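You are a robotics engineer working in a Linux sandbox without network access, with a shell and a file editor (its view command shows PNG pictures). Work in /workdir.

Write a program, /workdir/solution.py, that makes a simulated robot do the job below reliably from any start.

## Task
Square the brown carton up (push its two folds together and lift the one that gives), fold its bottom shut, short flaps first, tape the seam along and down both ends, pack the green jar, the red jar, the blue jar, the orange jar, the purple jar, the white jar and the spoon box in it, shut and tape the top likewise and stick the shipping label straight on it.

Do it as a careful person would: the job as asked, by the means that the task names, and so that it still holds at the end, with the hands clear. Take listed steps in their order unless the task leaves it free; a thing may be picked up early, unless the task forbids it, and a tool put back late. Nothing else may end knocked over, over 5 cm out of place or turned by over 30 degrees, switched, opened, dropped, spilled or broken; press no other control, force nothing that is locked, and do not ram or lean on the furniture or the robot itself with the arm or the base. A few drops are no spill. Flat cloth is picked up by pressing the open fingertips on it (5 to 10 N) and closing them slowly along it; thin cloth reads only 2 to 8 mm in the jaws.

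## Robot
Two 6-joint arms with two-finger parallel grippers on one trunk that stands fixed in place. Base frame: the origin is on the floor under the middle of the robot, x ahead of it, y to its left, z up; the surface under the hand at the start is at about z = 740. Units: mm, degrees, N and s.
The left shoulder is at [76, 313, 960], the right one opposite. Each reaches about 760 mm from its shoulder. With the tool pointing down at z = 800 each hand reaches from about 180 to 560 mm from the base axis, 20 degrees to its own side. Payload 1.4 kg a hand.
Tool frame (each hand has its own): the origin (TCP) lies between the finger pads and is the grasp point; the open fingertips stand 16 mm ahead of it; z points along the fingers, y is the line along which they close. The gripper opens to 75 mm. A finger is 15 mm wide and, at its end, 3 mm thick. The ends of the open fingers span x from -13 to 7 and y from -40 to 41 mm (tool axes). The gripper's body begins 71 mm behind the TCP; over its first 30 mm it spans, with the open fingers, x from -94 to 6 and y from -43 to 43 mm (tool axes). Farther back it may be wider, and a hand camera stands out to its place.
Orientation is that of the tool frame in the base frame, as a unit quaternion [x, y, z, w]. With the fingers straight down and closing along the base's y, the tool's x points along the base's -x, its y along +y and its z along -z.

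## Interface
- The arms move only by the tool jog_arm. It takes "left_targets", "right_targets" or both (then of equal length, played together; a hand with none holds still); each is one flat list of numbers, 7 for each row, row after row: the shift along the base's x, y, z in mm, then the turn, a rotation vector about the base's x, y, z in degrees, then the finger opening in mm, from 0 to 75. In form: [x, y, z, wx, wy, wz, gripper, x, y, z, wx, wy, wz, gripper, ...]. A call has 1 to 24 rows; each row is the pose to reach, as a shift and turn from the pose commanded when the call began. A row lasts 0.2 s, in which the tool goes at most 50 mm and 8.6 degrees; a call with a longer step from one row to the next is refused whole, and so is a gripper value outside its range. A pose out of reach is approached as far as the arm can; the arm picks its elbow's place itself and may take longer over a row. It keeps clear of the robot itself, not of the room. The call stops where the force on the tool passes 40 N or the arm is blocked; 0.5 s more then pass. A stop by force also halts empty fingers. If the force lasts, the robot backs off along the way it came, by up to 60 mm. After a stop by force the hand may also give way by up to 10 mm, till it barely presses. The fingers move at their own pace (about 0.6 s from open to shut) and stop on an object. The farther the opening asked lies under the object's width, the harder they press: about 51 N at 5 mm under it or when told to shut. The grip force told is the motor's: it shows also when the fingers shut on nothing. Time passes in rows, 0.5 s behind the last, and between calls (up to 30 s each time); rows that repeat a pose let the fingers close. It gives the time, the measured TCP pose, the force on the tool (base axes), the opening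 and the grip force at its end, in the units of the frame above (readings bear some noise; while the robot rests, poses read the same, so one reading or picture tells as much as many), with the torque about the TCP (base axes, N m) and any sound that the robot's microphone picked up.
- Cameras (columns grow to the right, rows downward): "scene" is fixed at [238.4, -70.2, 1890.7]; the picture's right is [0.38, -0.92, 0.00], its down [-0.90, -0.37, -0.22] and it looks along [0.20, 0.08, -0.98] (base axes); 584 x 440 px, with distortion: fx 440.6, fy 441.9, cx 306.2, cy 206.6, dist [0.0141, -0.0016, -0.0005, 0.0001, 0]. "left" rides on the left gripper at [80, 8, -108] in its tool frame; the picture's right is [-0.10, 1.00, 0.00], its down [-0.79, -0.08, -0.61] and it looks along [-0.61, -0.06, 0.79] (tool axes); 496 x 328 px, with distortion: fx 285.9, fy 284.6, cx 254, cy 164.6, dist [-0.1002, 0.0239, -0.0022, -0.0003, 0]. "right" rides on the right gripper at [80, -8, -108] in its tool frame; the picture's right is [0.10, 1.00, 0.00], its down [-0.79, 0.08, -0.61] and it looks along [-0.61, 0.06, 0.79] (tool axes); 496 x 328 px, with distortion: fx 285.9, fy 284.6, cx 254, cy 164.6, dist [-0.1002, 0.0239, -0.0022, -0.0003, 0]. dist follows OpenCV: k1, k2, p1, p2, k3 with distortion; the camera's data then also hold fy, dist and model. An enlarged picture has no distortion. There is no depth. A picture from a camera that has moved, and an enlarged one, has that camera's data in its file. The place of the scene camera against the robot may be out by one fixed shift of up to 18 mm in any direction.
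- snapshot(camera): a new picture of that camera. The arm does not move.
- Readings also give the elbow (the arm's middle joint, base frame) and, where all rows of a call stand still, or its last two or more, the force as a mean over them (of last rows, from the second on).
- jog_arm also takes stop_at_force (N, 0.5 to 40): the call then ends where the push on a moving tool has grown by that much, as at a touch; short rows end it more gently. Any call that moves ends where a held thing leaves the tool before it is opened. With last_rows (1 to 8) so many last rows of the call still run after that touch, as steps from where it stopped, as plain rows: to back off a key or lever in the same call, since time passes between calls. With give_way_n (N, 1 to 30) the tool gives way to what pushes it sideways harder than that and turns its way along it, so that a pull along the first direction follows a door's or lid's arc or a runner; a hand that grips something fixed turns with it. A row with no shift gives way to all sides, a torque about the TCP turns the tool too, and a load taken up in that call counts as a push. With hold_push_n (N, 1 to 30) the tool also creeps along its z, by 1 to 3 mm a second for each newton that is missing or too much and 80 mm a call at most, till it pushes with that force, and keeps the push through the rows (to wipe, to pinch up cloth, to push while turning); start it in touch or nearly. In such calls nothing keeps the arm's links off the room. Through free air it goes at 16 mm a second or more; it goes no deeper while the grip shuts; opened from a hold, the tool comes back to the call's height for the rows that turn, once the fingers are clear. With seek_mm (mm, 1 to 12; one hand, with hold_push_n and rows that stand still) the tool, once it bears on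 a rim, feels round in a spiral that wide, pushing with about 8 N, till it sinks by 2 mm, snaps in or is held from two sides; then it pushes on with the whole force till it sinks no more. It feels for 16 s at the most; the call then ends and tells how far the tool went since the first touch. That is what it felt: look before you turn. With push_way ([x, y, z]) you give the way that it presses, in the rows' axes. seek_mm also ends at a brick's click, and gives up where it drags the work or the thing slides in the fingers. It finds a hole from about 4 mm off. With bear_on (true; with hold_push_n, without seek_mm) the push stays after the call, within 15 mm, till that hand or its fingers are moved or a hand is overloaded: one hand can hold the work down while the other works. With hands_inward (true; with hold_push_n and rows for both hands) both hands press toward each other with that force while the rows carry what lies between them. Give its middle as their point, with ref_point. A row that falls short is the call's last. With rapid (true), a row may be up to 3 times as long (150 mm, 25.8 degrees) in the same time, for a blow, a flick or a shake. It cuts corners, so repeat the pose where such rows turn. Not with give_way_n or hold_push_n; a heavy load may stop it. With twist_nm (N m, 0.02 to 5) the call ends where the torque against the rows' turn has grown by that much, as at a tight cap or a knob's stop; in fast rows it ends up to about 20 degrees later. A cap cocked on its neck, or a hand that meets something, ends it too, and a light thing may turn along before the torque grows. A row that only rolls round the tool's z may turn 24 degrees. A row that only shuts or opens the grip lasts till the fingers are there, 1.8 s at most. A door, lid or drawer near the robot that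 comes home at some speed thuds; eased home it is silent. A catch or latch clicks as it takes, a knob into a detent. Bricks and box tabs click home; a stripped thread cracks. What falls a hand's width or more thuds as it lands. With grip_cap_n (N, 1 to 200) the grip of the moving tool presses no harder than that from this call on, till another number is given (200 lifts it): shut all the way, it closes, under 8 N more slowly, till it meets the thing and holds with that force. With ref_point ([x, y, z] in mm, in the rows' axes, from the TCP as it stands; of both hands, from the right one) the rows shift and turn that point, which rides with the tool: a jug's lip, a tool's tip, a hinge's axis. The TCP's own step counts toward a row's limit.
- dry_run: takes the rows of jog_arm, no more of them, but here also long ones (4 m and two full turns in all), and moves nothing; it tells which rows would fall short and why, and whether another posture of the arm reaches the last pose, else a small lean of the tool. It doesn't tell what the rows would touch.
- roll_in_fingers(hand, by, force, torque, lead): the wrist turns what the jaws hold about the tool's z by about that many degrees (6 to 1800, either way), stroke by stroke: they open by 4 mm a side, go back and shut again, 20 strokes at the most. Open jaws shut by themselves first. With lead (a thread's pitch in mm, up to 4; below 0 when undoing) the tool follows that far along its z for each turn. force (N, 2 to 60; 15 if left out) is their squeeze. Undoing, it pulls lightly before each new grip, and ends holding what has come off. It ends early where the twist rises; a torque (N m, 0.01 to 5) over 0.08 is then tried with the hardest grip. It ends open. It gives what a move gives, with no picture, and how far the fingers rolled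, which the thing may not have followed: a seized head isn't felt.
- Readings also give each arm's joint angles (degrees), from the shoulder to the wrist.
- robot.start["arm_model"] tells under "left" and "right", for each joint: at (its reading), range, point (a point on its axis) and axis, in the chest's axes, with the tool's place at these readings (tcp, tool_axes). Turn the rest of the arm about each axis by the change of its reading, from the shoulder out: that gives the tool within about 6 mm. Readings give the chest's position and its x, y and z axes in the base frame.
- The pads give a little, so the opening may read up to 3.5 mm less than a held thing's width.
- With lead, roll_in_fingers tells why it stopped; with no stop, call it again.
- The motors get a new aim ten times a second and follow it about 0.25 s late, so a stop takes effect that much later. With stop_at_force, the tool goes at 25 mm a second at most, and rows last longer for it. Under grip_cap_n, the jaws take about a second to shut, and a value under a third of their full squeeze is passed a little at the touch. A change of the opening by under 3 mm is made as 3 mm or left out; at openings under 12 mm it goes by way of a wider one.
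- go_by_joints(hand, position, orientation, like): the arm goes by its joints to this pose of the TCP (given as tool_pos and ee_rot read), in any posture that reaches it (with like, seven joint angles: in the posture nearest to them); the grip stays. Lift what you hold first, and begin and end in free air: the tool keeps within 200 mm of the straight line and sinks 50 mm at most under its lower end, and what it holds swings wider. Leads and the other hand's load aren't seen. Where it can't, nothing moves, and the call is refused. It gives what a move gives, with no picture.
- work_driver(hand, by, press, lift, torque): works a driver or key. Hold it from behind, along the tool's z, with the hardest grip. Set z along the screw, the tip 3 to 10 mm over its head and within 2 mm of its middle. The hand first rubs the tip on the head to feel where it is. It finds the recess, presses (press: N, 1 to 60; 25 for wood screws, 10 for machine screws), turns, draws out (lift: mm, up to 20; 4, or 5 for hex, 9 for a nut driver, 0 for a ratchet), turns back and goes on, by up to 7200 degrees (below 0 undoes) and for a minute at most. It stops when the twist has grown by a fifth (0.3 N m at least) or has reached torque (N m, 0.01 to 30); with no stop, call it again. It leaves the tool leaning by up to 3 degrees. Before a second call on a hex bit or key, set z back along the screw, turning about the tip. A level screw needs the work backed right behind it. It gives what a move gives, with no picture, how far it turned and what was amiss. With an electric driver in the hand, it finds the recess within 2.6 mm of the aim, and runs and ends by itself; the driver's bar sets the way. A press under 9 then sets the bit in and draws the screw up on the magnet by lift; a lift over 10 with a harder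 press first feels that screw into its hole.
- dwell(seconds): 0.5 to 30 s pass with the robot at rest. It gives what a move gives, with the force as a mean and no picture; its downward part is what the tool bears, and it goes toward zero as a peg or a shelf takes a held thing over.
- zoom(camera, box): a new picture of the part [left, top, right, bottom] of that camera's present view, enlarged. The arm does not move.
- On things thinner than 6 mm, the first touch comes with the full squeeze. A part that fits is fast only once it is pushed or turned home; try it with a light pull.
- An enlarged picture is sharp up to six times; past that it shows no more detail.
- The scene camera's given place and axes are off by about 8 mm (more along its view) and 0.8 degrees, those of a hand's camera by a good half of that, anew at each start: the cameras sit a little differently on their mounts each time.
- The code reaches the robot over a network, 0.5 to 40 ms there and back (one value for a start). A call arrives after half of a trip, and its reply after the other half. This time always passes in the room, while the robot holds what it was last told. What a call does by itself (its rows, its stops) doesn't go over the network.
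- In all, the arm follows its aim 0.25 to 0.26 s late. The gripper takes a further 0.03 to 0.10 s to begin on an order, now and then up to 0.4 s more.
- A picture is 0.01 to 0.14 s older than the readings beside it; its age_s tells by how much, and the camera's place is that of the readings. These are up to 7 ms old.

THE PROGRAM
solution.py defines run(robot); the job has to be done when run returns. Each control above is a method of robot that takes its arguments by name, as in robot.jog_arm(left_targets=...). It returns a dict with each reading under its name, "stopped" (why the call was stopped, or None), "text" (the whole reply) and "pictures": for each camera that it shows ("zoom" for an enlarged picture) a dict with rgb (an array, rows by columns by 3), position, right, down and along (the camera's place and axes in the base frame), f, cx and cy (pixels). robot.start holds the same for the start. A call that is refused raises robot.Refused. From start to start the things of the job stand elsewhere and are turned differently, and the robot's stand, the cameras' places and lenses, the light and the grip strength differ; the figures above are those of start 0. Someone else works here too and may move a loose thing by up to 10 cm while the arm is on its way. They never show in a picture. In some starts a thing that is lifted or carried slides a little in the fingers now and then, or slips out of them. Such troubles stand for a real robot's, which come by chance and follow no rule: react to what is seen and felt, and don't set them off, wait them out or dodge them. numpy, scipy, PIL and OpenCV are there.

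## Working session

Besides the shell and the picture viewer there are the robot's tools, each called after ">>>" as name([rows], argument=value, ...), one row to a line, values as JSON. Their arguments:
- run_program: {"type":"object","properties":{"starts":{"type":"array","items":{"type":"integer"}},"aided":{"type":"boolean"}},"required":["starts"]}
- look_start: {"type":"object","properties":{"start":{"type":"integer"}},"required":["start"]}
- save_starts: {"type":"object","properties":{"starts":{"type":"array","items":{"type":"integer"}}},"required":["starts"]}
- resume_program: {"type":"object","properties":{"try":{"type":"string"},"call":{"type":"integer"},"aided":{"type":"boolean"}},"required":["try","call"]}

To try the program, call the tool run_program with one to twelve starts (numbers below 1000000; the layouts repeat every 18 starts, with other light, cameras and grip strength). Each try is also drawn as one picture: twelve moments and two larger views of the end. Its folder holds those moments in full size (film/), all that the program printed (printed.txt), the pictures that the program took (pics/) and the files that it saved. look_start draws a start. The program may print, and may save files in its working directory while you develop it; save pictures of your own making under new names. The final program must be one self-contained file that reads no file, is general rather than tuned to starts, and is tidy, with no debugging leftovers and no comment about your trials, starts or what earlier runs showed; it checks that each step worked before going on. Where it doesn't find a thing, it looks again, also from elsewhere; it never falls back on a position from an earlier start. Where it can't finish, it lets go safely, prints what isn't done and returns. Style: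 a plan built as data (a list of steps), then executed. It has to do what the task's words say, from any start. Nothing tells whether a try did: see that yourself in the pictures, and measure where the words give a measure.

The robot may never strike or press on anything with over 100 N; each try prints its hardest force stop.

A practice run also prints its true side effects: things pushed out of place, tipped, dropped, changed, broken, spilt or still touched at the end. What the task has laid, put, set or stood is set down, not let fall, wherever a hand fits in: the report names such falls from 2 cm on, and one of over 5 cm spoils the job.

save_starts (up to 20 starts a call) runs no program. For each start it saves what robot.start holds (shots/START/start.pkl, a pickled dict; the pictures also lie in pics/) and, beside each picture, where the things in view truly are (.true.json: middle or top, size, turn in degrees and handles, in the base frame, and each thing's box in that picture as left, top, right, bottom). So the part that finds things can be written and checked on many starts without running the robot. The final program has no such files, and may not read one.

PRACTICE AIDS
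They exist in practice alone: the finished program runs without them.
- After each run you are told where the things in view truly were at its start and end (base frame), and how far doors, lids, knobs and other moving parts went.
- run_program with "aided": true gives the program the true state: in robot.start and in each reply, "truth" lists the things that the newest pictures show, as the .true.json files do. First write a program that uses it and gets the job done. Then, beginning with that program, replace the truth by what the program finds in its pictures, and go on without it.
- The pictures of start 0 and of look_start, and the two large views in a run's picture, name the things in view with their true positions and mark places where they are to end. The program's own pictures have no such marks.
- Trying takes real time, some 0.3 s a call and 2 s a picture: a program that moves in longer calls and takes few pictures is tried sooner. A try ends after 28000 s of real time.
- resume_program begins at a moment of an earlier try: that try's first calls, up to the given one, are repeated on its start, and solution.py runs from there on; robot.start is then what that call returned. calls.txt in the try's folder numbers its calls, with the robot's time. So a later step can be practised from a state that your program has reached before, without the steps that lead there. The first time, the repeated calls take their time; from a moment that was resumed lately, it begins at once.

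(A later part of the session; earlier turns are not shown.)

```bash
cd /workdir; cat src/c_motion.py
```

```text
# ---------------------------------------------------------------------------------------------
# Moving the arms. Aims are true poses; the errors of the readings and the give of the soft
# joints under a load or a wanted push are made up for in the commands.
# ---------------------------------------------------------------------------------------------

Aim = namedtuple('Aim', 'pose opening force', defaults=(None, (0, 0, 0)))
Option = namedtuple('Option', 'merit number way opening')
FULL_GRIP = 200
Load = namedtuple('Load', 'name way opening grasp width weight middle balls grip', defaults=(FULL_GRIP,))
NO_LOAD = Load(None, None, 0, np.eye(4), 0, 0, 0 * Z, np.zeros((0, 4)))
GUN, FEEDER, LABEL = 'tape gun', 'label feeder', 'label'
ROWS_PER_CALL, ROW_SHIFT, ROW_TURN = 24, 48, 8.3
GOOD, FAIR = 1.6, 1.0
HOME = vec(-10, -5, 95, 70, 90, 0)
TRUNK = [block(np.eye(4), (-200, -490, 780), (156, 490, 856)), drum(shift(-80, 0, 850), 68, 1000)]
MOUNTS = [drum(shift(base - 110 * Z), 56, 162) for base in BASE.values()]


JOINTS, CAMERA, FOOT = slice(0, 6), slice(6, 12), slice(12, 18)
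USUAL_ERRORS = np.r_[np.zeros(16), -0.7, 0]


def foot_error(hand, errors):
    return shift(BASE[hand]) @ twist(errors[..., FOOT]) @ shift(-BASE[hand])


def true_pose(hand, joints, errors):
    """Where the tool is at these readings, given the errors of the joints, the camera and the arm's foot."""
    return foot_error(hand, errors) @ forward(hand, joints + errors[..., JOINTS] + flex(hand, joints))


class Arm:
    """One arm: what it reads, what it was told, and how its readings err."""

    def __init__(self, hand, reply):
        self.hand, self.errors, self.load, self.contact = hand, USUAL_ERRORS, NO_LOAD, TIP * Z
        self.read(reply)
        self.opening, self.mount = 75, inv(self.reading) @ camera_pose(reply['pictures'][hand])
        self.sight = HandView(self, reply['pictures'][hand])
        self.accept()
        self.stopped = False

    def read(self, reply):
        self.joints = np.delete(np.array(reply[self.hand + '_joint angles'], float), 2)
        self.reading = shift(reply[self.hand + '_tool_pos'])
        self.reading[:3, :3] = Rotation.from_quat(reply[self.hand + '_ee_rot']).as_matrix()
        self.width = reply[self.hand + '_width']

    def accept(self):
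        """After a stop the robot takes the measured pose as the commanded one."""
        self.command, self.aim, self.force, self.stopped = self.reading, self.pose, np.zeros(3), True

    @property
    def pose(self):
        rounding = place(self.reading) - place(forward(self.hand, self.joints))
        return shift(rounding) @ true_pose(self.hand, self.joints, self.errors)

    def joints_for(self, pose):
        return inverse(self.hand, inv(foot_error(self.hand, self.errors)) @ pose) - self.errors[JOINTS]

    def pose_for(self, joints):
        return foot_error(self.hand, self.errors) @ forward(self.hand, joints + self.errors[JOINTS])

    def lead(self, joints, force):
        """How far the command must lead the joints to bear the load and push with this force."""
        frames = link_frames(self.hand, joints)
        tool = frames[5] @ shift(WRIST_TO_TCP)
        torque = (joint_torques(self.hand, frames, at(tool, self.contact), force)
                  + joint_torques(self.hand, frames, at(tool @ inv(self.load.grasp), self.load.middle), self.load.weight * Z))
        return np.degrees(torque / STIFFNESS)

    def command_for(self, pose, force):
        joints = self.joints_for(pose)
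        joints = joints - flex(self.hand, joints)
        expect((joints > JOINT_LOW - 2).all() and (joints < JOINT_HIGH + 2).all(), f'the {self.hand} arm cannot reach')
        return forward(self.hand, np.clip(joints + self.lead(joints, force), JOINT_LOW + 0.3, JOINT_HIGH - 0.3))

    def push(self):
        """The force that the contact point exerts, from how far the joints trail the command."""
        idle = self.lead(self.joints, np.zeros(3))
        trail = inverse(self.hand, self.command) - self.joints - idle
        return np.linalg.lstsq((self.lead(self.joints, np.eye(3)) - idle).T, trail, rcond=None)[0]

    def trunk_room(self, joints):
        """The room from the trunk as the robot itself reckons it, by its readings."""
        return gap(arm_balls(self.hand, forward(self.hand, joints), 75)[..., 3:, :], TRUNK + MOUNTS) - 14

    def balls(self, pose=None, opening=None):
        pose = self.aim if pose is None else pose
        own = arm_balls(self.hand, pose, self.opening if opening is None else opening)
        return np.concatenate([own, carried(pose @ inv(self.load.grasp), self.load.balls)], -2)


class Cell:
    """The robot in its room."""

    def __init__(self, robot):
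        self.robot = robot
        self.arms = {hand: Arm(hand, robot.start) for hand in HANDS}
        self.things = {'table': [block(np.eye(4), (-300, -1500, 600), (1500, 1500, TABLE))], 'robot': TRUNK}
        self.flat, self.sleeve, self.opened, self.squeezes = None, None, FLAT_ANGLE, []
        self.box, self.or_else, self.upper, self.lower, self.bottom_up = None, [], UPRIGHT, UPRIGHT, False
        self.poses, self.packed, self.handled, self.lost, self.taped, self.sounds = {}, {}, set(), set(), set(), ''
        self.gun_home = self.board = self.table = self.scene = self.survey = None
        self.scene_error, self.views = np.eye(4), []

    def call(self, control, **arguments):
        reply = getattr(self.robot, control)(**arguments)
        self.sounds += ' '.join(re.findall('heard.*', reply['text']))
        if 'left_joint angles' in reply:
            for arm in self.arms.values():
                arm.read(reply)
        return reply

    def set_box(self, pose=None, upper=None):
        """Notes where the box is and how its flaps stand; a box that is turned over swaps its two ends."""
        self.box = self.box if pose is None else pose
        self.upper = self.upper if upper is None else tuple(upper)
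        if self.box[2, 2] < -0.5:
            self.box, self.upper, self.lower = self.box @ rot(X, 180), self.lower, self.upper
            self.bottom_up = not self.bottom_up
        self.things['carton'] = box_solids(self.box, self.upper, self.lower)

    def set_sleeve(self, base, angle):
        self.sleeve, self.opened, self.things['carton'] = base, angle, sleeve_solids(base, angle)

    def set_thing(self, name, pose):
        solids = gun_solids(pose) if name == GUN else feeder_solids(pose) if name == FEEDER else item_solids(name, pose)
        self.poses[name], self.things[name] = pose, solids

    def points(self, name):
        return np.vstack([corners(solid) for solid in self.things[name]])

    def inside_table(self, points):
        """How far points lie inside the part of the table that is known: from its edge to the farthest things."""
        return np.minimum(points[..., :2] - self.table[0], self.table[1] - points[..., :2]).min(-1)

    def supposed(self, without=(), box=None, upper=None):
        """A copy to plan with: without some things, or with the box or its flaps set otherwise."""
        cell = copy.copy(self)
        cell.things = {name: solids for name, solids in self.things.items() if name not in without}
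        cell.poses, cell.or_else = dict(self.poses), []
        if box is not None or upper is not None:
            cell.set_box(box, upper)
        return cell

    def solids(self, *without):
        return [solid for name, parts in self.things.items() if name not in without for solid in parts]

    def move(self, speed=30, hold=0, stop_at_force=None, grip_cap_n=None, **ways):
        """Takes each named hand through its aims, in step with the other, at `speed` mm a row.

        Tells whether a touch ended the move; any other stop is trouble.
        """
        ways = {hand: [way] if isinstance(way, Aim) else list(way) for hand, way in ways.items()}
        now = {hand: Aim(self.arms[hand].aim, self.arms[hand].opening, self.arms[hand].force)
               for hand in ways}
        rows = []
        for aims in zip(*ways.values()):
            goal = {hand: Aim(now[hand].pose if aim.pose is None else aim.pose,
                              now[hand].opening if aim.opening is None else aim.opening,
                              np.asarray(aim.force, float)) for hand, aim in zip(ways, aims)}
            count = max(max(norm(place(goal[hand].pose) - place(now[hand].pose)) / speed,
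                            norm(turn_between(now[hand].pose, goal[hand].pose)) / min(7.5, speed / 3),
                            norm(goal[hand].force - now[hand].force) / 4, 1) for hand in ways)
            for share in np.linspace(0, 1, int(count + 0.99) + 1)[1:]:
                rows.append({hand: Aim(blend(now[hand].pose, goal[hand].pose, share), goal[hand].opening,
                                       now[hand].force + share * (goal[hand].force - now[hand].force))
                             for hand in ways})
            now = goal
        return self.play(rows + rows[-1:] * hold, stop_at_force=stop_at_force, grip_cap_n=grip_cap_n)

    def play(self, rows, **options):
        """Sends rows of aims to the robot, adding rows wherever a step would be too long."""
        hands = list(rows[0])
        commands, last = [], {hand: self.arms[hand].command for hand in hands}
        for row in rows:
            goal = {hand: self.arms[hand].command_for(aim.pose, aim.force) for hand, aim in row.items()}
            count = max(max(norm(place(goal[hand]) - place(last[hand])) / ROW_SHIFT,
                            norm(turn_between(last[hand], goal[hand])) / ROW_TURN) for hand in hands)
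            commands += [(row, {hand: blend(last[hand], goal[hand], share) for hand in hands})
                         for share in np.linspace(0, 1, int(count) + 2)[1:]]
            last = goal
        options = {name: value for name, value in options.items() if value}
        for first in range(0, len(commands), ROWS_PER_CALL):
            part = commands[first:first + ROWS_PER_CALL]
            for hand in hands:
                start = self.arms[hand].command
                options[hand + '_targets'] = [
                    float(number) for row, poses in part for number in
                    (*place(poses[hand] - start), *turn_between(start, poses[hand]), row[hand].opening)]
            reply = self.call('jog_arm', **options)
            row, poses = part[-1]
            for hand in hands:
                arm = self.arms[hand]
                (arm.aim, arm.opening, arm.force), arm.command = row[hand], poses[hand]
            if reply['stopped'] or re.search('commanded pose is now|out of reach', reply['text']):
                for hand in hands:
                    self.arms[hand].accept()
                if 'stop_at_force' in options and not re.search('limit|left the tool', str(reply['stopped'])):
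                    return True
                raise Trouble(reply['stopped'] or 'an arm fell short of its aim')
        return False

    def felt(self, hand):
        """The mean force that a resting hand exerts on its surroundings, less what it carries."""
        reply = self.call('dwell', seconds=0.6)
        return -np.array(reply[hand + '_mean force']) - self.arms[hand].load.weight * Z

    def press(self, hand, direction, force, most=20):
        """Creeps on in this direction until the hand presses with the force; tells how far it went."""
        arm, gone = self.arms[hand], 0
        while gone < most and (missing := force - self.felt(hand) @ direction) > 0:
            step = np.clip(missing / 3, 0.7, 2)
            gone += step
            self.move(**{hand: Aim(shift(step * direction) @ arm.aim, None, arm.force)})
        return gone

    def catch_up(self, hand, direction):
        """Where the contact point has been held back from its aim, goes on in this direction till it is there."""
        arm = self.arms[hand]
        goal = at(arm.aim, arm.contact)
        for _ in range(3):
            behind = (goal - at(arm.pose, arm.contact)) @ direction
            print('behind', round(behind, 1), end=' ')  #dbg
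            if behind < 6:
                break
            self.move(speed=8, hold=1, **{hand: Aim(shift(min(behind, 10) * direction) @ arm.aim, None, arm.force)})

    def grip(self, hand, opening, force=None):
        arm = self.arms[hand]
        self.move(hold=3, grip_cap_n=force, **{hand: Aim(None, opening, arm.force)})
        return arm.width

    def room(self, hand, poses, opening, without=(), touched=(), pushed=()):
        """Joint room (degrees) and free room (mm) of ways (n, k, 4, 4) for one hand.

        Things named in `without` are left out. The fingertips may reach the solids in `touched`,
        the whole fingers those in `pushed`.
        """
        arm = self.arms[hand]
        joints = arm.joints_for(poses)
        joint = joint_room(joints).min(-1)
        free, opening = np.full(len(poses), -99.0), np.broadcast_to(opening, poses.shape[:2])
        solids, near = self.solids('table', *without), [*touched, *self.things['table']]
        for part in portions(np.flatnonzero(joint > 3), 400 // poses.shape[1]):
            tools = poses[part]
            body = body_balls(hand, inverse(hand, tools))
            free[part] = np.min([gap(body, [*solids, *near, *pushed]), arm.trunk_room(joints[part]),
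                                 gap(carried(tools, finger_balls(opening[part])), solids),
                                 3 * gap(carried(tools, finger_balls(opening[part], 6)), near)], 0).min(-1)
        return joint, free

    def options(self, hand, poses, opening, cost=0, **scene):
        """The feasible ones of several ways (n, k, 4, 4) for one hand, the best first."""
        merits = merit(*self.room(hand, poses, opening, **scene)) - np.ravel(cost)
        opening = np.broadcast_to(opening, poses.shape[:2])
        return [Option(merits[n], n, poses[n], opening[n]) for n in np.argsort(-merits) if np.isfinite(merits[n])]

    def pair(self, left=None, right=None):
        """The best options for two hands that keep apart, and their merit; a hand with none stands still."""
        options = {hand: given[:40] if given is not None else
                   [Option(2.3, 0, self.arms[hand].aim[None], self.arms[hand].opening)]
                   for hand, given in zip(HANDS, (left, right))}
        balls = {hand: [arm_balls(hand, option.way, option.opening) for option in options[hand]] for hand in HANDS}
        sums = sorted(((weakest(a.merit, b.merit), i, j) for i, a in enumerate(options['left'])
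                       for j, b in enumerate(options['right'])), reverse=True)
        record, picks = -np.inf, None
        for total, i, j in sums[:600]:
            if total <= record:
                break
            apart = arms_apart(balls['left'][i], balls['right'][j]).min()
            if apart > 6 and (score := total - max(0, 0.7 - apart / 35)) > record:
                record, picks = score, {'left': options['left'][i], 'right': options['right'][j]}
        return record, picks

    def choose(self, hand, poses, opening, cost=0, **scene):
        """The best of several ways for one hand, with the other standing still."""
        return best(self.pair(**{hand: self.options(hand, poses, opening, cost, **scene)}))[hand]

    def travel(self, hand, pose, opening=None, without=()):
        """Takes a hand to a pose by a way that keeps clear of everything known, slowly where that is near."""
        arm = self.arms[hand]
        opening = arm.opening if opening is None else opening
        solids, other = self.solids(*without), self.arms[OTHER[hand]].balls()

        def clearance(joints):
            balls = arm.balls(arm.pose_for(joints), max(opening, arm.opening))
            return np.min([gap(balls, solids), arms_apart(balls, other) - 5, arm.trunk_room(joints)], 0)

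        ends = np.array([arm.aim, pose])
        raised = shift(0, 0, vec(0, 50, 110, 190))[:, None] @ ends
        backed = ends @ shift(0, 0, vec(-40, -100))[:, None]
        plain = np.vstack([arm.joints_for(np.concatenate([raised, backed]).reshape(-1, 4, 4)), HOME])
        for wanted, count in ((30, 25), (15, 25), (5, 25), (5, 150)):
            corners = find_way(scatter(plain, count), clearance, wanted)
            if corners is not None:
                break
        expect(corners is not None, f'no free way for the {hand} arm')
        rows = []
        for a, b in zip(corners, corners[1:]):
            joints = np.linspace(a, b, 30)
            poses, pace = arm.pose_for(joints), np.clip(0.8 * clearance(joints), 9, 25 if arm.load.weight else 40)
            spans = np.maximum(norm(np.diff(place(poses), axis=0)) / pace[1:],
                               norm(turn_between(poses[:-1], poses[1:])) / np.minimum(pace[1:] / 3, 7.5))
            times = np.r_[0, np.cumsum(spans + 1e-6)]
            shares = np.interp(np.linspace(0, times[-1], int(times[-1]) + 2)[1:], times, np.linspace(0, 1, 30))
            poses = arm.pose_for(a + (b - a) * np.r_[shares, 1][:, None])
            rows += [{hand: Aim(step, opening, np.zeros(3))} for step in poses]
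        self.play(rows)

    def go_home(self, *hands):
        for hand in hands:
            self.travel(hand, self.arms[hand].pose_for(HOME))
            if self.arms[hand].stopped:
                self.renew_command(hand)

    def renew_command(self, hand):
        """Gives the command as a whole pose: rows only tell changes, and a stop leaves it in doubt."""
        arm = self.arms[hand]
        before = place(arm.reading - arm.command), turn_between(arm.command, arm.reading)  #dbg
        self.call('go_by_joints', hand=hand, position=place(arm.command).tolist(),
                  orientation=Rotation.from_matrix(arm.command[:3, :3]).as_quat().tolist(),
                  like=np.insert(arm.joints, 2, 0).tolist())
        print('renewed', hand, *before, place(arm.reading - arm.command), turn_between(arm.command, arm.reading))  #dbg
        arm.stopped = False


def scatter(nodes, count):
    """These joint-space nodes, with more of them round the first two and between those and the home posture."""
    middles = np.array([nodes[0], nodes[1], *[(nodes[0] + nodes[1] + HOME) / 3] * 3, (nodes[0] + nodes[1]) / 2])
    spread = np.random.default_rng(0).normal(0, vec(10, 10, 25, 25, 25, 15)[:, None], (count, 6, 6))
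    return np.vstack([nodes, *(middles + spread)])


def find_way(nodes, clearance, wanted):
    """The shortest chain of joint-space nodes from node 0 to node 1 that has enough room.

    Near the two ends, which may lie close to things, the room only has to grow steadily.
    """
    weights, ends = vec(1, 1, 1, 0.5, 0.5, 0.3), nodes[:2]
    at_ends, checked = clearance(ends) - 3, set()

    def roomy(joints):
        from_ends = norm((joints[:, None] - ends) * weights)
        return clearance(joints) >= np.minimum(wanted, (at_ends + from_ends * wanted / 12).min(-1))

    nodes = np.vstack([ends, nodes[2:][(joint_room(nodes[2:]) > 4) & roomy(nodes[2:])]])
    lengths = norm((nodes[:, None] - nodes) * weights)
    costs = 10 + lengths + lengths ** 2 * len(nodes) / 50000
    for _ in range(100 + len(nodes)):
        total, before = sparse.csgraph.dijkstra(costs, indices=1, return_predecessors=True)
        if not np.isfinite(total[0]):
            return None
        chain = [0]
        while chain[-1] != 1:
            chain.append(before[chain[-1]])
        edges = set(zip(chain, chain[1:])) - checked
        blocked = [(a, b) for a, b in edges if not roomy(np.linspace(nodes[a], nodes[b], 5 + int(lengths[a, b] / 1.5))).all()]
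        if not blocked:
            return nodes[chain]
        checked |= edges
        for a, b in blocked:
            costs[a, b] = costs[b, a] = np.inf
    return None


def merit(joint, free):
    """How good a way with this joint room and free room is; about 2 where both are ample."""
    score = np.interp(joint, (3, 6, 12), (-0.5, 0.5, 1)) + np.minimum(free / 15, 1)
    score = score + (np.minimum(joint, 30) + np.minimum(free, 40)) / 300
    return np.where((joint > 3) & (free > 0), score, -np.inf)


def varied(spots, costs):
    """Gives poses with their costs, the cheapest first, but turning away from those already given."""
    order = costs.copy()
    for _ in spots:
        number = np.argmin(order)
        yield spots[number], costs[number]
        apart = norm(place(spots - spots[number])) + 3 * norm(turn_between(spots, spots[number]))
        order += np.where(apart < 1, np.inf, 0.4 * np.exp(-(apart / 45) ** 2))


def weakest(*merits):
    """The merit of several ways that are all needed."""
    return (min(merits) + sum(merits) / len(merits)) / 2


def top(scored):
    """The (merit, plan) pair with the highest merit."""
    return max(scored, key=lambda entry: entry[0], default=(-np.inf, None))


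def best(*scored):
    score, plan = top(scored)
    expect(np.isfinite(score), 'there is no room for the hands')
    return plan
```

```bash
cd /workdir; cat src/e_sight.py; cat dev/st.py; cat dev/f.sh; cat dev/v.py
```

```text
# ---------------------------------------------------------------------------------------------
# Seeing with the hand cameras
# ---------------------------------------------------------------------------------------------

GRIPPER_PLATE = np.hstack(choices(x=(-94, 7), y=(-70, 70), z=(-67, -80)))


def camera_pose(picture):
    pose = shift(picture['position'])
    pose[:3, :3] = Rotation.from_matrix(np.transpose([picture[axis] for axis in ('right', 'down', 'along')])).as_matrix()
    return pose


def corners(solid):
    """Points (..., n, 3) whose hull is the solid."""
    around = np.arange(11, 360, 22.5 if solid.rounding else 90).repeat(2)
    outward = vec(cos(around), sin(around), np.resize([1, -1], len(around)))
    rounding = solid.rounding * (X + Y)
    return at(solid.pose[..., None, :, :], np.sign(outward) * (solid.half - rounding) + outward * rounding)


def paint(canvas, pixels, ink):
    cv2.fillConvexPoly(canvas, cv2.convexHull(np.int32(pixels * 16)), ink, shift=4)


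def grown(mask, radius):
    return cv2.dilate(mask, cv2.getStructuringElement(cv2.MORPH_ELLIPSE, (2 * radius + 1,) * 2))


class View:
    """One picture, freed of distortion, and where it was taken from. `clear` is 0 where the robot is in the way."""

    def __init__(self, picture):
        self.pose = self.reading = camera_pose(picture)
        self.focus, self.centre = vec(picture['f'], picture['fy']), vec(picture['cx'], picture['cy'])
        lens = np.vstack([np.c_[np.diag(self.focus), self.centre], Z])
        rgb = np.asarray(picture['rgb'], 'uint8')
        pixels, _ = cv2.initUndistortRectifyMap(lens, np.array(picture['dist'], float), None, lens,
                                                rgb.shape[1::-1], cv2.CV_32FC2)
        self.rgb = cv2.remap(rgb, pixels, None, cv2.INTER_CUBIC, borderMode=cv2.BORDER_REPLICATE)
        self.clear = np.ones(rgb.shape[:2], 'float32')

    def hide(self, hulls, margin):
        self.clear = self.clear * (1 - grown(self.covered(hulls), margin))

    def hide_balls(self, balls, margin):
        balls = balls[at(inv(self.pose), balls[:, :3])[:, 2] > 40]
        self.hide(corners(Solid(shift(balls[:, :3]), balls[:, None, 3:] + 6)), margin)

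    def project(self, points):
        """The pixels (column, row) of points; those behind the camera land far outside the picture."""
        local = (points - place(self.pose)) @ self.pose[:3, :3]
        flat = local[..., :2] / np.maximum(local[..., 2:], np.abs(local[..., :2]).max(-1, keepdims=True) / 20)
        return flat * self.focus + self.centre

    def sample(self, image, points):
        """The values of an image of this view at a grid (rows, columns, 3) of points; 0 out of sight."""
        return cv2.remap(image, self.project(points).astype('float32'), None, cv2.INTER_LINEAR)

    def covered(self, hulls):
        """1 where the picture shows the hull of any of these sets of points."""
        mask = np.zeros(self.rgb.shape[:2], 'uint8')
        for points in hulls:
            if (at(inv(self.pose), points)[:, 2] > 0).any():
                paint(mask, self.project(points), 1)
        return mask

    def tints(self):
        """Each pixel's tint: the logarithms of red to green, green to blue and brightness, less the table's."""
        red, green, blue = np.log(cv2.GaussianBlur(np.float32(self.rgb), (0, 0), 0.7) + 4).transpose(2, 0, 1)
        tints = np.dstack([red - green, green - blue, (red + green + blue) / 12])
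        clear = self.clear[::4, ::4]
        pixels, table = tints[::4, ::4][clear == clear.max()], np.zeros(3)
        for reach in (0.14, 0.1, 0.1):
            apart = norm(pixels[:, :2] - table[:2])
            grey = pixels[apart <= max(reach, apart.min())]
            table = np.median(grey[grey[:, 2] >= np.percentile(grey[:, 2], 85) - 0.12], 0)
        return np.float32(tints - table)

    def edges(self):
        """Each pixel's edge, as a vector at twice the angle of its gradient and of length 1 if plain, and `clear`."""
        down, right = np.gradient(self.tints() * np.float32([1, 1, 4]), axis=(0, 1))
        edges = ((right + 1j * down) ** 2).sum(-1)
        edges = cv2.GaussianBlur(np.float32(np.dstack([edges.real, edges.imag, np.abs(edges)])), (0, 0), 1.2)
        return np.dstack([edges[..., :2] / (edges[..., 2:] + 0.05 ** 2), self.clear])

    def trace(self, edges, lines):
        """For even rows of points (n, ..., k, 3): how well an edge runs along each, and its share of the line in pixels."""
        pixels = self.project(lines)
        step = (pixels[..., 1:2, :] - pixels[..., :1, :]) @ (1, 1j)
        found = self.sample(edges, lines.reshape(len(lines), -1, 3)).reshape(lines.shape)
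        return -(found[..., :2] @ (1, 1j) * np.exp(-2j * np.angle(step))).real, np.minimum(np.abs(step), 40) * found[..., 2]


class HandView(View):
    def __init__(self, arm, picture):
        super().__init__(picture)
        self.hand, self.joints = arm.hand, arm.joints
        finger = FINGER_EDGES * vec(1, 1.3, 1) + arm.width / 2 * Y
        self.hide((at(arm.reading, part) for part in (finger, finger * vec(1, -1, 1), GRIPPER_PLATE)), 11)
        self.pose = self.corrected(arm.errors)

    def corrected(self, errors):
        """The camera's true pose, given the errors of its arm."""
        return (true_pose(self.hand, self.joints, errors) @ inv(forward(self.hand, self.joints))
                @ self.reading @ twist(errors[..., CAMERA]))


def overview(cell):
    """A view from the fixed camera above the table."""
    view = View(cell.call('snapshot', camera='scene')['pictures']['scene'])
    view.pose = cell.scene_error @ view.reading
    for arm in cell.arms.values():
        view.hide_balls(arm.balls(arm.pose), 2)
    return view


def plane_grid(frame, half_x, half_y, step):
    """A grid of points on a frame's x-y plane, laid out as seen from above with x upward."""
    x, y = np.arange(half_x, -half_x - 1e-6, -step), np.arange(half_y, -half_y - 1e-6, -step)
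    return at(frame, vec(x[:, None], y, 0))


def camera_ways(cell, hand, targets, distances):
    """Free tool poses that show one of the targets above the fingertips, and the camera's poses there."""
    c = choices(target=range(len(targets)), distance=distances, azimuth=range(-120, 121, 20),
                slope=(30, 42, 54, 66, 78), roll=range(-90, 91, 30))
    targets = np.asarray(targets, float)[c.target.astype(int)]
    cameras = (shift(targets) @ rot(Z, c.azimuth) @ rot(Y, c.slope - 90) @ shift(0, 0, c.distance)
               @ rot(Z, 90 + c.roll) @ rot(X, 180 - 13))
    poses = cameras @ inv(cell.arms[hand].mount)
    joint, free = cell.room(hand, poses, 75)
    shoulder_loaded = flex(hand, inverse(hand, poses[:, 0]))[:, 1] > PLAY[1] + 0.05
    good = (joint > 6) & (free > 25) & shoulder_loaded
    good[good] = arms_apart(arm_balls(hand, poses[good, 0], 75), cell.arms[OTHER[hand]].balls()) > 30
    return poses[good, 0], cameras[good, 0]


def take_view(cell, hand, pose=None):
    if pose is not None:
        cell.travel(hand, pose, 75)
    cell.call('dwell', seconds=0.5)
    view = HandView(cell.arms[hand], cell.call('snapshot', camera=hand)['pictures'][hand])
    view.hide_balls(cell.arms[OTHER[hand]].balls(), 11)
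    return view


def take_views(cell, hand, poses):
    """Views from all these poses, the nearest first."""
    arm, poses, views = cell.arms[hand], list(poses), []
    while poses:
        poses.sort(key=lambda pose: -np.abs(arm.joints_for(pose) - arm.joints).max())
        views.append(take_view(cell, hand, poses.pop()))
    return views


def in_sight(arm, cameras, points):
    """How well (0 to 1) each of the points lies inside the free part of the picture from each camera pose."""
    inside = cv2.distanceTransform(np.pad(np.uint8(arm.sight.clear), 1), cv2.DIST_L2, 3)
    return arm.sight.sample(np.minimum(inside / 20, 1), at(arm.sight.pose @ inv(cameras)[:, None], points))


def scan(cell, hand, points, count):
    """Views that between them show all the points from high above."""
    poses, cameras = camera_ways(cell, hand, points[::len(points) // 20], (320, 420))
    lines = place(cameras)[:, None] - points
    worth = in_sight(cell.arms[hand], cameras, points) * unit(lines)[..., 2] ** 4 * np.minimum(1, 400 / norm(lines)) ** 2
    picks = []
    for _ in range(count):
        picks.append(np.exp(-3 * (worth + worth[picks].sum(0))).sum(-1).argmin())
    return take_views(cell, hand, poses[picks])


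def sight_room(cell, hand, eyes, target, name):
    """The room round the lines from these eyes to a target, past everything but the named thing."""
    lines = np.pad(target + (eyes - target)[:, None] * np.linspace(0.1, 0.9, 17)[:, None], ((0, 0), (0, 0), (0, 1)))
    return np.minimum(gap(lines, cell.solids('table', name)), gap_between(lines, cell.arms[OTHER[hand]].balls()) / 3)


def look(cell, hand, points, distance, name=None, unlike=()):
    """A steep view of the points, past everything but the named thing, from another side than the views `unlike`."""
    arm, target = cell.arms[hand], (points.min(0) + points.max(0)) / 2
    targets = target + vec(0, 0.25, 0.5)[:, None] * (WORK - 100 * SIDE[hand] * Y - target) * (X + Y)
    for count in (1, 3):
        poses, cameras = camera_ways(cell, hand, targets[:count], distance * vec(1, 1.15, 1.35, 1.6, 1.9))
        if len(poses) > 8:
            break
    expect(len(poses), f'the {hand} camera cannot get there')
    lines = place(cameras) - target
    costs = (2 * norm(lines) / distance - atan2(lines[:, 2], norm(lines[:, :2])) / 30
             - np.minimum(sight_room(cell, hand, place(cameras), target, name), 25) / 8
             - 8 * in_sight(arm, cameras, points).mean(-1) + np.abs(arm.joints_for(poses) - arm.joints).max(-1) / 80)
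    for view in unlike:
        costs += np.maximum(0, 3 - 5 * norm(unit(lines) - unit(place(view.pose) - target)))
    return take_view(cell, hand, poses[costs.argmin()])


"""load(start,step) -> offline cell; draw(cells) -> pics/m.png"""
import sys,glob,pickle,time; sys.path.insert(0,'/workdir')
from solution import *
import solution as S
def load(s,k,run=None):
    f=glob.glob(f'/workdir/runs/{run}_start{s}/state_{k}.pkl')[0] if run else f'/tmp/off{s}/state_{k}.pkl'
    d=object.__new__(Dev); d.__dict__.update(unplain(pickle.load(open(f,'rb')))); d.log=[]; d.name=f'{s}@{k}'; return d
def px(p): return np.int32(np.stack([(620-p[...,1])/2.6,(900-p[...,0])/2.6],-1))
def plot(d,marks=(),boxes=()):
    im=np.full((320,470,3),255,'uint8'); cv2.rectangle(im,tuple(px(d.table[0]).tolist()),tuple(px(d.table[1]).tolist()),(225,225,225),-1)
    col={'carton':(60,120,170),GUN:(0,0,220),FEEDER:(90,70,60),'board':(200,200,160),'clutter':(220,170,120),'robot':(120,120,120),'green jar':(0,160,0),'red jar':(0,0,200),'blue jar':(220,80,0),'orange jar':(0,140,255),'purple jar':(160,0,130),'white jar':(170,170,170),SPOON_BOX:(0,210,230)}
    for n,ss in d.things.items():
        for s in ss:
            if n in col:
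                c=corners(s); c=c[c[:,2]>700] if n=='board' else c
                cv2.polylines(im,[cv2.convexHull(px(c))],True,col[n],1+(n in ITEMS))
    for b in BASE.values(): cv2.circle(im,tuple(px(b).tolist()),4,(0,0,0),-1)
    for B in boxes: cv2.polylines(im,[cv2.convexHull(px(carried(B,box_outline(45,45))))],True,(0,160,0),1)
    for p,yaw,c in marks:
        a=px(np.asarray(p,float)); b=px(np.asarray(p,float)[:2]+12*vec(cos(yaw),sin(yaw))); cv2.line(im,tuple(a.tolist()),tuple(b.tolist()),c,1)
    cv2.putText(im,d.name,(5,20),0,0.6,(0,0,0),2); return im
def draw(ims,cols=3):
    ims=list(ims)+[np.full_like(ims[0],255)]*(-len(ims)%cols)
    cv2.imwrite('/workdir/pics/m.png',np.vstack([np.hstack(ims[i:i+cols]) for i in range(0,len(ims),cols)]))
#!/bin/bash
# f.sh RUN first last : that part of out.txt
awk -v a="== $2 " -v b="== $3 " 'index($0,a){p=1} index($0,b){p=0} p' /workdir/runs/$1/out.txt | sed 's/np.float64//g; s/<spoon box 0...>//g; s/bbf=90.\? lbf=9[01].\? rbf=9[01].\? fbf=90.\? //' | grep -v "heard: rip\|^   at " | cut -c1-${W:-170}
import sys; sys.path.insert(0,'/workdir')
from solution import *
ims=[]
for spec in sys.argv[1:]:
    run,a,b=spec.split(':')
    for v in load_views(f'runs/{run}/views.pkl'):
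        if int(a)<=v.n<=int(b):
            im=cv2.resize(v.rgb,(496,328)); im=np.uint8(np.clip(im*min(2,235/np.percentile(im,99)),0,255))
            cv2.putText(im,f'{run[4:]} {v.n} {getattr(v,"hand","scene")}',(4,14),0,0.5,(255,255,0)); ims.append(im)
while len(ims)%3: ims.append(0*ims[0])
cv2.imwrite('pics/m.png',np.vstack([np.hstack(ims[i:i+3]) for i in range(0,len(ims),3)])[...,::-1])
```

```bash
cd /workdir; W=220 dev/f.sh 068_start57 3 4 | head -70; ls runs/068_start57; ls runs/068_start57/pics | wc -l
```

```text
== 3 square the carton up [call 233 t=343 real 366 cpu 39 mem 301]
<carton 0.97>move blue jar left Hold(lean=0, offset=0, depth=18.0) 2.19 2.16 [480 375 786]
item check True [2. 0. 0.]
[254] held lifted [0 -2 27] t0 w 45.8
[257] held carried [-2 -1 26] t0 w 45.8
[259] down |L p[480 375 772] e[-0 0 2] F[-0.2  0.1 -2.1] w46
strayed 0 tips (0, (0.0))
[272] squeezed(1,) |L p[340 316 744] e[-2 -2 1] F[ -1.8 -18.5  -0.6] w0 |R p[313 -34 753] e[8 9 3] F[ 0.7 18.3 -3. ] w36
     lw=2 rw=2? [270 217 743] y-96 t1
[273] squeezed(2, 3, 4, 5) |L p[326 280 765] e[-16 -37 21] F[-0.1 -1.   0.2] w0 |R p[330 24 835] e[22 47 16] F[-0.3  2.1 -1.8] w34
     lw=2 rw=2? [267 192 742] y-98 t0
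shrunk 85.1
square the carton up: a fingertip slipped over the fold
     lw=2 rw=2? [267 192 742] y-98 t0
<carton 0.93><tape gun 0.98>park 17 [291 -317 769] [56]
<tape gun 0.98>gun check True [0 -0 0]
[306] held lifted [-2 -2 -1][-2 -1 -2] w 21.8
[309] held carried [-2 -0 -1][-2 -0 -1] w 21.8
[311] down |R p[308 -293 751] e[-0 -0 1] F[-0.3 -0.5 -1.9] w22
<tape gun 0.96>strayed 0 tips (-0.5, (-1.4))
[326] squeezed(1,) |L p[344 283 745] e[-2 -5 2] F[ -1.5 -16.9   1.9] w0 |R p[317 -65 752] e[7 8 4] F[ 0.9 19.1 -5.9] w36
     lw=3 rw=2? [265 189 742] y-97 t0
[327] squeezed(2, 3, 4, 5) |L p[341 286 749] e[-6 -3 7] F[ -2.  -14.5  -4.5] w0 |R p[320 -56 811] e[6 -3 -7] F[-0.1 12.   7.1] w35
     lw=18 rw=2? lbf=-2 btf=-8 ltf=5 ftf=-4 [265 189 747] y-96 t4
shrunk 0.9
[328] squeezed(3, 2, 1, 0) |L p[346 290 743] e[-1 1 -0] F[-0.2 -0.6 -0.9] w0 |R p[312 -73 748] e[1 -0 0] F[-0.5  0.8 -1.6] w34
     lw=2 rw=2? lbf=-2? [265 189 742] y-97 t0
tips (0, (-0.7))
[331] squeezed(1,) |L p[345 285 746] e[-1 -4 3] F[ -2.4 -18.9  -2.3] w0 |R p[318 -63 753] e[7 10 4] F[ 0.9 18.3 -4.4] w36
     lw=3 rw=2? lbf=-2? [267 190 743] y-96 t1
[332] squeezed(2, 3, 4, 5) |L p[332 254 762] e[-14 -35 19] F[ 0.4 -0.7  1.4] w0 |R p[334 -9 834] e[21 44 16] F[-0.2  2.4 -2.9] w34
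     lw=2 rw=2? [262 169 742] y-98 t0
shrunk 76.2
square the carton up: a fingertip slipped over the fold
     lw=2 rw=2? [262 169 742] y-98 t0
<carton 0.98><tape gun 0.98>park 10 [291 -317 769] [56]
<tape gun 0.98>gun check True [-1 0 0]
[365] held lifted [-1 -1 -1][-0 -0 -1] w 21.8
[368] held carried [-1 -1 -0][-1 -1 -1] w 21.8
[370] down |R p[309 -292 751] e[1 1 1] F[-0.4 -1.  -3.9] w22
<tape gun 0.97>strayed 0 tips (1.5, (-1.4))
[385] squeezed(1,) |L p[299 271 748] e[-2 -5 3] F[ -0.8 -18.5  -2.3] w0 |R p[302 -84 751] e[7 9 3] F[-0.6 18.1 -3.3] w36
     lw=3 rw=2? [264 168 743] y-96 t1
[386] squeezed(2, 3, 4, 5) |L p[297 273 750] e[-4 -3 5] F[ -0.9 -13.9  -3. ] w0 |R p[303 -76 814] e[5 -3 -4] F[-0.9 13.   2. ] w36
     lw=16 rw=2? lbf=-6 [264 168 753] y-95 t8
shrunk 0.6
[387] squeezed(3, 2, 1, 0) |L p[299 277 744] e[-2 1 -1] F[0.9 1.1 3. ] w0 |R p[295 -92 748] e[-0 0 0] F[-0.1  0.3  0. ] w34
     lw=3 rw=2? [264 167 742] y-97 t0
tips (0, (-0.7))
[390] squeezed(1,) |L p[300 271 746] e[-1 -5 3] F[ -0.8 -18.5  -2.3] w0 |R p[301 -84 752] e[6 9 4] F[-0.8 18.9 -5.2] w36
     lw=4 rw=2? [263 168 742] y-96 t0
[391] squeezed(2, 3, 4, 5) |L p[298 273 748] e[-3 -3 5] F[ -1.3 -14.6  -4.5] w0 |R p[302 -76 815] e[4 -3 -4] F[-0.8 12.7  2.3] w36
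     lw=16 rw=2? lbf=-6 [264 168 753] y-95 t8
shrunk 0.4
[392] squeezed(3, 2, 1, 0) |L p[300 277 744] e[-1 1 1] F[-0.4 -1.  -2.1] w0 |R p[295 -93 749] e[0 -0 0] F[-0.3  0.6 -2. ] w34
     lw=3 rw=2? [264 166 742] y-97 t0
tips (-0.5, (0.7))
[395] squeezed(1,) |L p[299 271 746] e[-2 -5 3] F[ -0.8 -18.3  -1.9] w0 |R p[302 -83 753] e[7 9 3] F[-0.6 18.  -3.2] w36
     lw=3 rw=2? [262 168 742] y-96 t0
[396] squeezed(2, 3, 4, 5) |L p[297 273 749] e[-4 -3 6] F[ -1.7 -15.3  -5.9] w0 |R p[301 -75 816] e[4 -2 -4] F[-0.8 12.8  2.5] w36
     lw=16 rw=2? lbf=-6 [262 168 753] y-95 t8
shrunk 0.2
[397] squeezed(3, 2, 1, 0) |L p[301 277 743] e[0 1 -0] F[-0.3 -0.6 -0.9] w0 |R p[296 -94 751] e[1 -2 1] F[-0.7  1.2 -4.4] w34
     lw=4 rw=2? [262 168 742] y-96 t0
tips (0, (2.0999999999999996))
[400] squeezed(1,) |L p[301 271 745] e[0 -5 2] F[ -0.4 -17.3   0.7] w0 |R p[299 -84 754] e[4 8 3] F[-0.5 18.  -2.5] w36
     lw=4 rw=2? [261 169 742] y-96 t0
[401] squeezed(2, 3, 4, 5) |L p[299 273 748] e[-2 -3 5] F[ -1.7 -15.   -5. ] w0 |R p[300 -77 816] e[3 -4 -5] F[-0.3 12.6  3.3] w36
     lw=14 rw=2? lbf=-7 [262 169 755] y-94 t10
shrunk -0.8
calls.txt
film
film.png
out.txt
pics
printed.txt
solution.py
state_0.pkl
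state_1.pkl
state_2.pkl
state_3.pkl
views.pkl
208
```

```bash
cd /workdir; ls runs/068_start57/pics | sed -n 60,208p | tr '\n' ' '; ls runs/068_start57/film; cat runs/068_start57/printed.txt | head -40
```

```text
105_right.png 109_right.json 109_right.png 114_right.json 114_right.png 117_right.json 117_right.png 120_scene.json 120_scene.png 124_right.json 124_right.png 127_right.json 127_right.png 132_right.json 132_right.png 135_right.json 135_right.png 140_right.json 140_right.png 143_right.json 143_right.png 148_right.json 148_right.png 151_right.json 151_right.png 156_left.json 156_left.png 159_left.json 159_left.png 162_left.json 162_left.png 165_left.json 165_left.png 169_left.json 169_left.png 172_left.json 172_left.png 176_left.json 176_left.png 180_left.json 180_left.png 269_scene.json 269_scene.png 272_left.json 272_left.png 276_right.json 276_right.png 281_left.json 281_left.png 285_left.json 285_left.png 290_left.json 290_left.png 294_left.json 294_left.png 302_left.json 302_left.png 307_scene.json 307_scene.png 312_scene.json 312_scene.png 319_left.json 319_left.png 321_scene.json 321_scene.png 324_left.json 324_left.png 328_right.json 328_right.png 332_right.json 332_right.png 336_right.json 336_right.png 340_right.json 340_right.png 345_right.json 345_right.png 348_right.json 348_right.png 356_right.json 356_right.png 359_right.json 359_right.png 363_scene.json 363_scene.png 373_scene.json 373_scene.png 380_left.json 380_left.png 382_scene.json 382_scene.png 385_left.json 385_left.png 389_right.json 389_right.png 393_right.json 393_right.png 396_right.json 396_right.png 401_right.json 401_right.png 406_right.json 406_right.png 409_right.json 409_right.png 416_right.json 416_right.png 419_right.json 419_right.png 424_scene.json 424_scene.png 446_scene.json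 446_scene.png 453_left.json 453_left.png 455_scene.json 455_scene.png 458_left.json 458_left.png 462_right.json 462_right.png 466_scene.json 466_scene.png 471_scene.json 471_scene.png 476_scene.json 476_scene.png 479_left.json 479_left.png 483_right.json 483_right.png 487_right.json 487_right.png 490_right.json 490_right.png 492_scene.json 492_scene.png 497_scene.json 497_scene.png 500_left.json 500_left.png 504_right.json 504_right.png 508_right.json 508_right.png 511_right.json 511_right.png 513_scene.json 513_scene.png 00_0s.png
01_37s.png
02_90s.png
03_133s.png
04_191s.png
05_306s.png
06_411s.png
07_533s.png
08_596s.png
09_649s.png
10_708s.png
11_736s.png
FAILED 3 square the carton up ['a fingertip slipped over the fold', 'a fingertip slipped over the fold', 'the sleeve did not open', 'a fingertip slipped over the fold', 'there is no room for the hands', 'there is no room for the hands']
```

View /workdir/runs/068_start57/film.png

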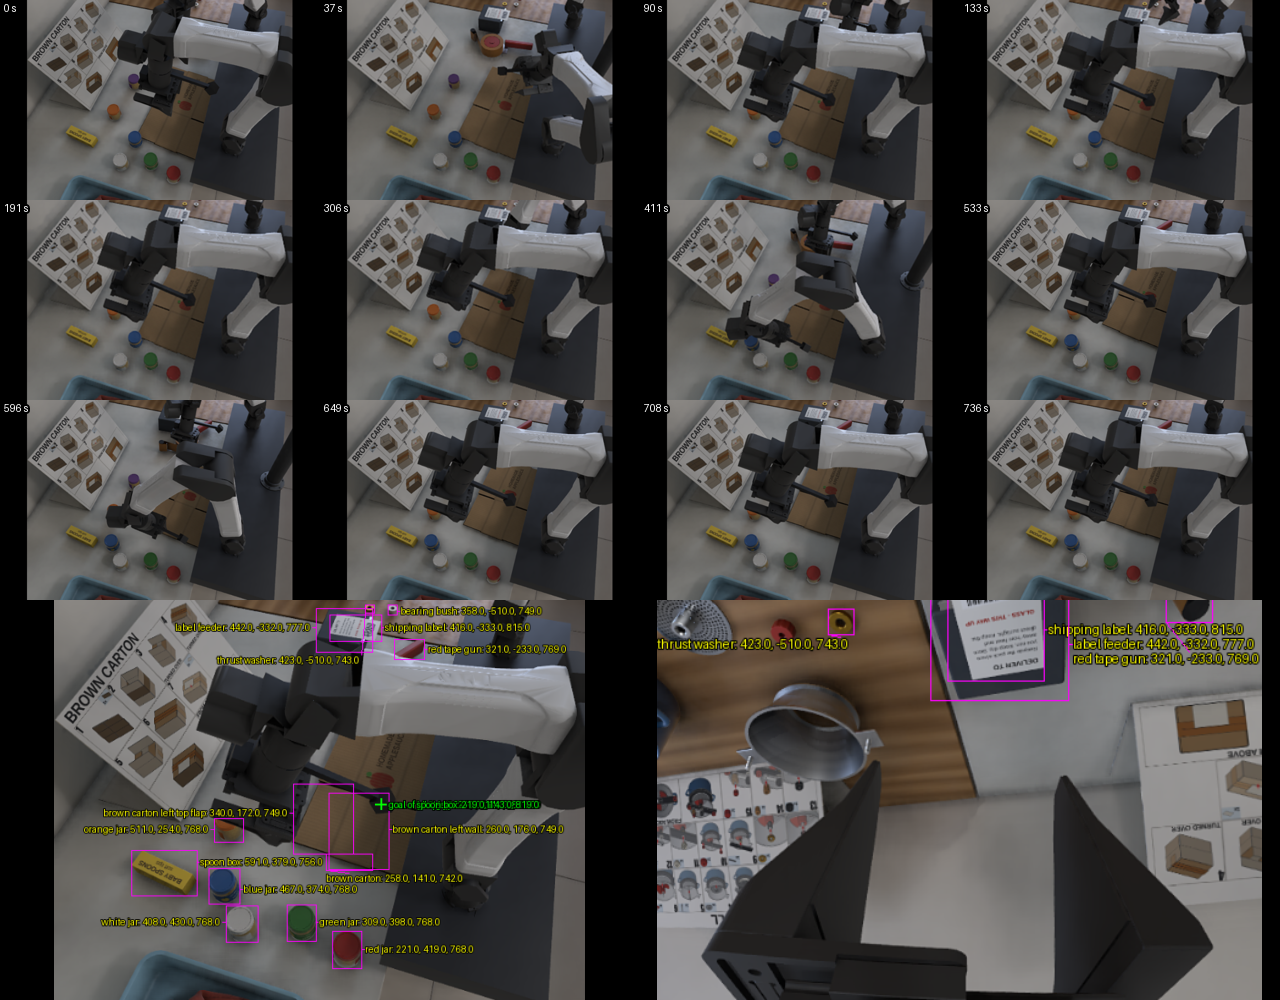

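```bash
cd /workdir; cat dev/ed.py; cat dev/replay.py; echo; cat dev/rl.py | head -30; cat dev/off.py; cat dev/offs.sh; cat src/a_geometry.py | sed -n 1,192p | grep -n "^def \|^[A-Z_, ]* = " 
```

```text
def path(f): return '/workdir/'+(f if '/' in f else f'src/{f}.py')
def sub(f,a,b,n=1):
    f=path(f); s=open(f).read(); assert s.count(a)>=1,(f,a); assert n==0 or s.count(a)==n,(f,a,s.count(a)); open(f,'w').write(s.replace(a,b))
def between(f,a,b,new):
    """replaces from the start of a up to (not including) b; b=None: to the end"""
    f=path(f); s=open(f).read(); assert s.count(a)==1,(f,a,s.count(a)); i=s.index(a); j=len(s) if b is None else s.index(b,i+1); open(f,'w').write(s[:i]+new+s[j:])
"""fake robot whose pictures are replaced by the recorded views of a run (for catching errors in the perception flow)"""
import sys; sys.argv=sys.argv[:2]; run=sys.argv[1]; sys.argv[1]=run.split('start')[1]
sys.path.insert(0,'/workdir'); import solution as S,pickle,numpy as np
V=S.load_views(f'/workdir/runs/{run}/views.pkl'); T=S.unplain(pickle.load(open(f'/workdir/runs/{run}/state_seen.pkl','rb')))['truth']; used=set()
def pick(cell,hand,tags):
    cell.truth=T; c=[k for k,v in enumerate(V) if v.hand==hand and v.tag in tags]; k=([k for k in c if k not in used] or c)[0]; used.add(k); v=V[k]; v.pose=v.corrected(cell.arms[hand].errors); return v
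_look,_var=S.look,S.varied_views
def look(cell,hand,target,distance,name=None,unlike=()):
    _look(cell,hand,target,distance,name,unlike); return pick(cell,hand,{'gun':['gun'],'feeder':['label'],'unknown':['survey'] if distance==450 else ['white jar','spoon box','purple jar']}.get(name,[name,'survey']))
S.look=look; S.varied_views=lambda cell,hand,t,n:[pick(cell,hand,['carton' if n==7 else 'board']) for _ in _var(cell,hand,t,n)]
exec(open('/workdir/dev/fake.py').read())

import sys,glob; sys.path.insert(0,'/workdir/dev')
from lib import *
run=sys.argv[4] if len(sys.argv)>4 else sorted(glob.glob('/workdir/runs/*'))[-1].split('/')[-1]
L=pickle.load(open(f'/workdir/runs/{run}/log.pkl','rb'))
class Rb: pass
for e in L:
    if 'state' in e and int(sys.argv[1])<=e['n']<=int(sys.argv[2]) and e['kind']=='jog':
        r=Rb(); r.start=dict(e); d=TDev(r,e['cal'],e['state']); d.st(hs=[h for h in('left','right') if h[0] in sys.argv[3]])
"""plans the whole job offline from a recorded 'seen' state: no physics, perception assumed right.  off.py START [first [last]]"""
import sys,glob,pickle,os,time,numpy as np
sys.path.insert(0,'/workdir'); import solution as S
start=sys.argv[1]; first=int(sys.argv[2]) if len(sys.argv)>2 else 3; last=int(sys.argv[3]) if len(sys.argv)>3 else 99
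os.makedirs(f'/tmp/off{start}',exist_ok=True); os.chdir(f'/tmp/off{start}')
f=f'state_{first}.pkl' if first>3 else (sorted(glob.glob(f'/workdir/runs/*_start{start}/state_3.pkl')) or glob.glob(f'/workdir/runs/058_start{start}/state_seen.pkl'))[-1]
if len(sys.argv)>4: f=glob.glob(f'/workdir/runs/{sys.argv[4]}_start{start}/state_{first}.pkl')[0]
d=object.__new__(S.Dev); d.__dict__.update(S.unplain(pickle.load(open(f,'rb')))); d.log=[]; d.or_else=[]
for a in d.arms.values(): a.stopped=False
if 'items' in d.__dict__:
    d.poses=dict(d.items); d.handled=set(); d.sounds=''; d.poses[S.GUN]=d.gun; d.poses[S.FEEDER]=d.label; d.things[S.GUN]=d.things.pop('gun'); d.things[S.FEEDER]=d.things.pop('feeder'); del d.items
if 'seen' in f: d.flat=d.sleeve; d.bottom_up=False
if not hasattr(d,'taped'):
    d.taped=set(); pts=np.vstack([d.points(n) for n in (S.FEEDER,*S.ITEMS) if n in d.things])[:,:2]
    d.table=np.array([(pickle.load(open('/workdir/dev/edges.pkl','rb'))[int(start)%18],pts[:,1].min()),pts.max(0)+25]) if first==3 else np.array([(pickle.load(open('/workdir/dev/edges.pkl','rb'))[int(start)%18],d.table[0,1]),d.table[1]+25])
if first==3 and int(start)<18 and not os.path.basename(os.path.dirname(f))>'063':
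    grid,m,_=S.unplain(pickle.load(open('/tmp/clut.pkl','rb')))[int(start)]; pa,n=S.ndimage.label(m)
    d.things['clutter']=[S.block(np.eye(4),(*p.min(0)[:2]-5,740),(*p.max(0)[:2]+5,812)) for k in range(n) if len(p:=grid[pa==k+1])>120]
    if start=='11': d.set_thing('red jar',S.on_table(*d.truth['red jar']['centre'][:2]))
d.squeezes=[]; d.lost=set(); d.packed=d.packed or {}; S.Arm.push=lambda a:9*S.Y; S.follow_packed=lambda c:None; d.upper=tuple(d.upper); d.lower=tuple(d.lower)
class Fake:
    class Refused(Exception): pass
    def __init__(s): s.T={h:a.command for h,a in d.arms.items()}; s.r={'t':d.t}; s.jog_arm(**{h+'_targets':[0]*6+[a.opening] for h,a in d.arms.items()})
    def jog_arm(s,**kw):
        for h in S.HANDS:
            if h+'_targets' in kw:
                rows=np.reshape(kw[h+'_targets'],(-1,7)); n=len(rows); r=rows[-1]; T=S.twist([0,0,0,*r[3:6]])@s.T[h]; T[:3,3]=s.T[h][:3,3]+r[:3]; s.T[h]=T; q=S.inverse(h,T)
                s.r.update({h+'_tool_pos':list(T[:3,3]),h+'_ee_rot':list(S.Rotation.from_matrix(T[:3,:3]).as_quat()),h+'_width':r[6],h+'_joint angles':[*q[:2],0,*q[2:]]})
        s.r.update(t=s.r['t']+.5+.2*n,stopped=None,text='',pictures={}); return dict(s.r)
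    def dwell(s,seconds): return dict(s.r,**{h+'_mean force':[0,0,0] for h in S.HANDS})
d.robot=Fake(); S.FAKE=True; S.TRIES=1
def expect(ok,msg):
    if not ok and ('room' in msg or 'free way' in msg or 'reach' in msg): raise S.Trouble(msg)
S.expect=expect; nop=lambda *a,**k:None
S.find_box=lambda c:setattr(c,'or_else',[]); S.expect_unmoved=S.held_rep=S.pack_rep=S.take_view=S.tape_rep=S.label_rep=nop
S.find_sleeve=S.find_item=S.find_label=lambda c,*a:c.go_home(*S.HANDS); S.find_gun=lambda c:c.go_home('right')
S.item_search=S.gun_search=lambda *a:(lambda v,near,r=0:S.Found(near,True)); S.Dev.zoom_at=S.Dev.st=S.Dev.ang=S.Dev.snap=nop; S.Dev.grip=lambda c,h,o,f=None:(S.Cell.grip(c,h,o),np.nan)[1]; S.holds_on=S.tape_shows=S.shows_packed=lambda *a:True; S.label_shows=nop; S.overview=nop; S.Dev.sounds=property(lambda s:'rip snap',nop); S.Dev.catch_up=S.Dev.press=lambda *a,**k:0
S.go(d,first,last)
#!/bin/bash
# offs.sh "starts" [first [last]] -> /tmp/offN.txt
cd /workdir; export OMP_NUM_THREADS=1 OPENBLAS_NUM_THREADS=1
echo $1 | tr ' ' '\n' | xargs -P2 -I{} sh -c "python3 dev/off.py {} $2 $3 > /tmp/off{}.txt 2>&1"
25:def expect(holds, otherwise):
34:X, Y, Z = np.eye(3)
35:DOWN = np.diag([-1.0, 1.0, -1.0, 1.0])
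36:TABLE = 740.0
37:WORK = np.array([410, -20, TABLE])
40:def vec(*parts):
44:def sin(angle):
48:def cos(angle):
52:def atan2(y, x):
56:def wrap(angle, period=360):
60:def norm(v):
64:def unit(v):
68:def shift(*parts):
76:def rot(axis, angle):
84:def twist(numbers):
92:def turn_between(a, b):
98:def blend(a, b, share):
106:def inv(pose):
114:def place(pose):
118:def heading(pose):
122:def along(pose, direction):
126:def at(pose, point):
130:def on_table(x, y, yaw=0):
134:def choices(**ranges):
143:def block(pose, low, high):
149:def drum(pose, radius, height):
154:def gap(balls, solids):
167:def corner_distance(x, y):
172:def gap_between(a, b):
182:def portions(numbers, size):
187:def carried(pose, balls):
```

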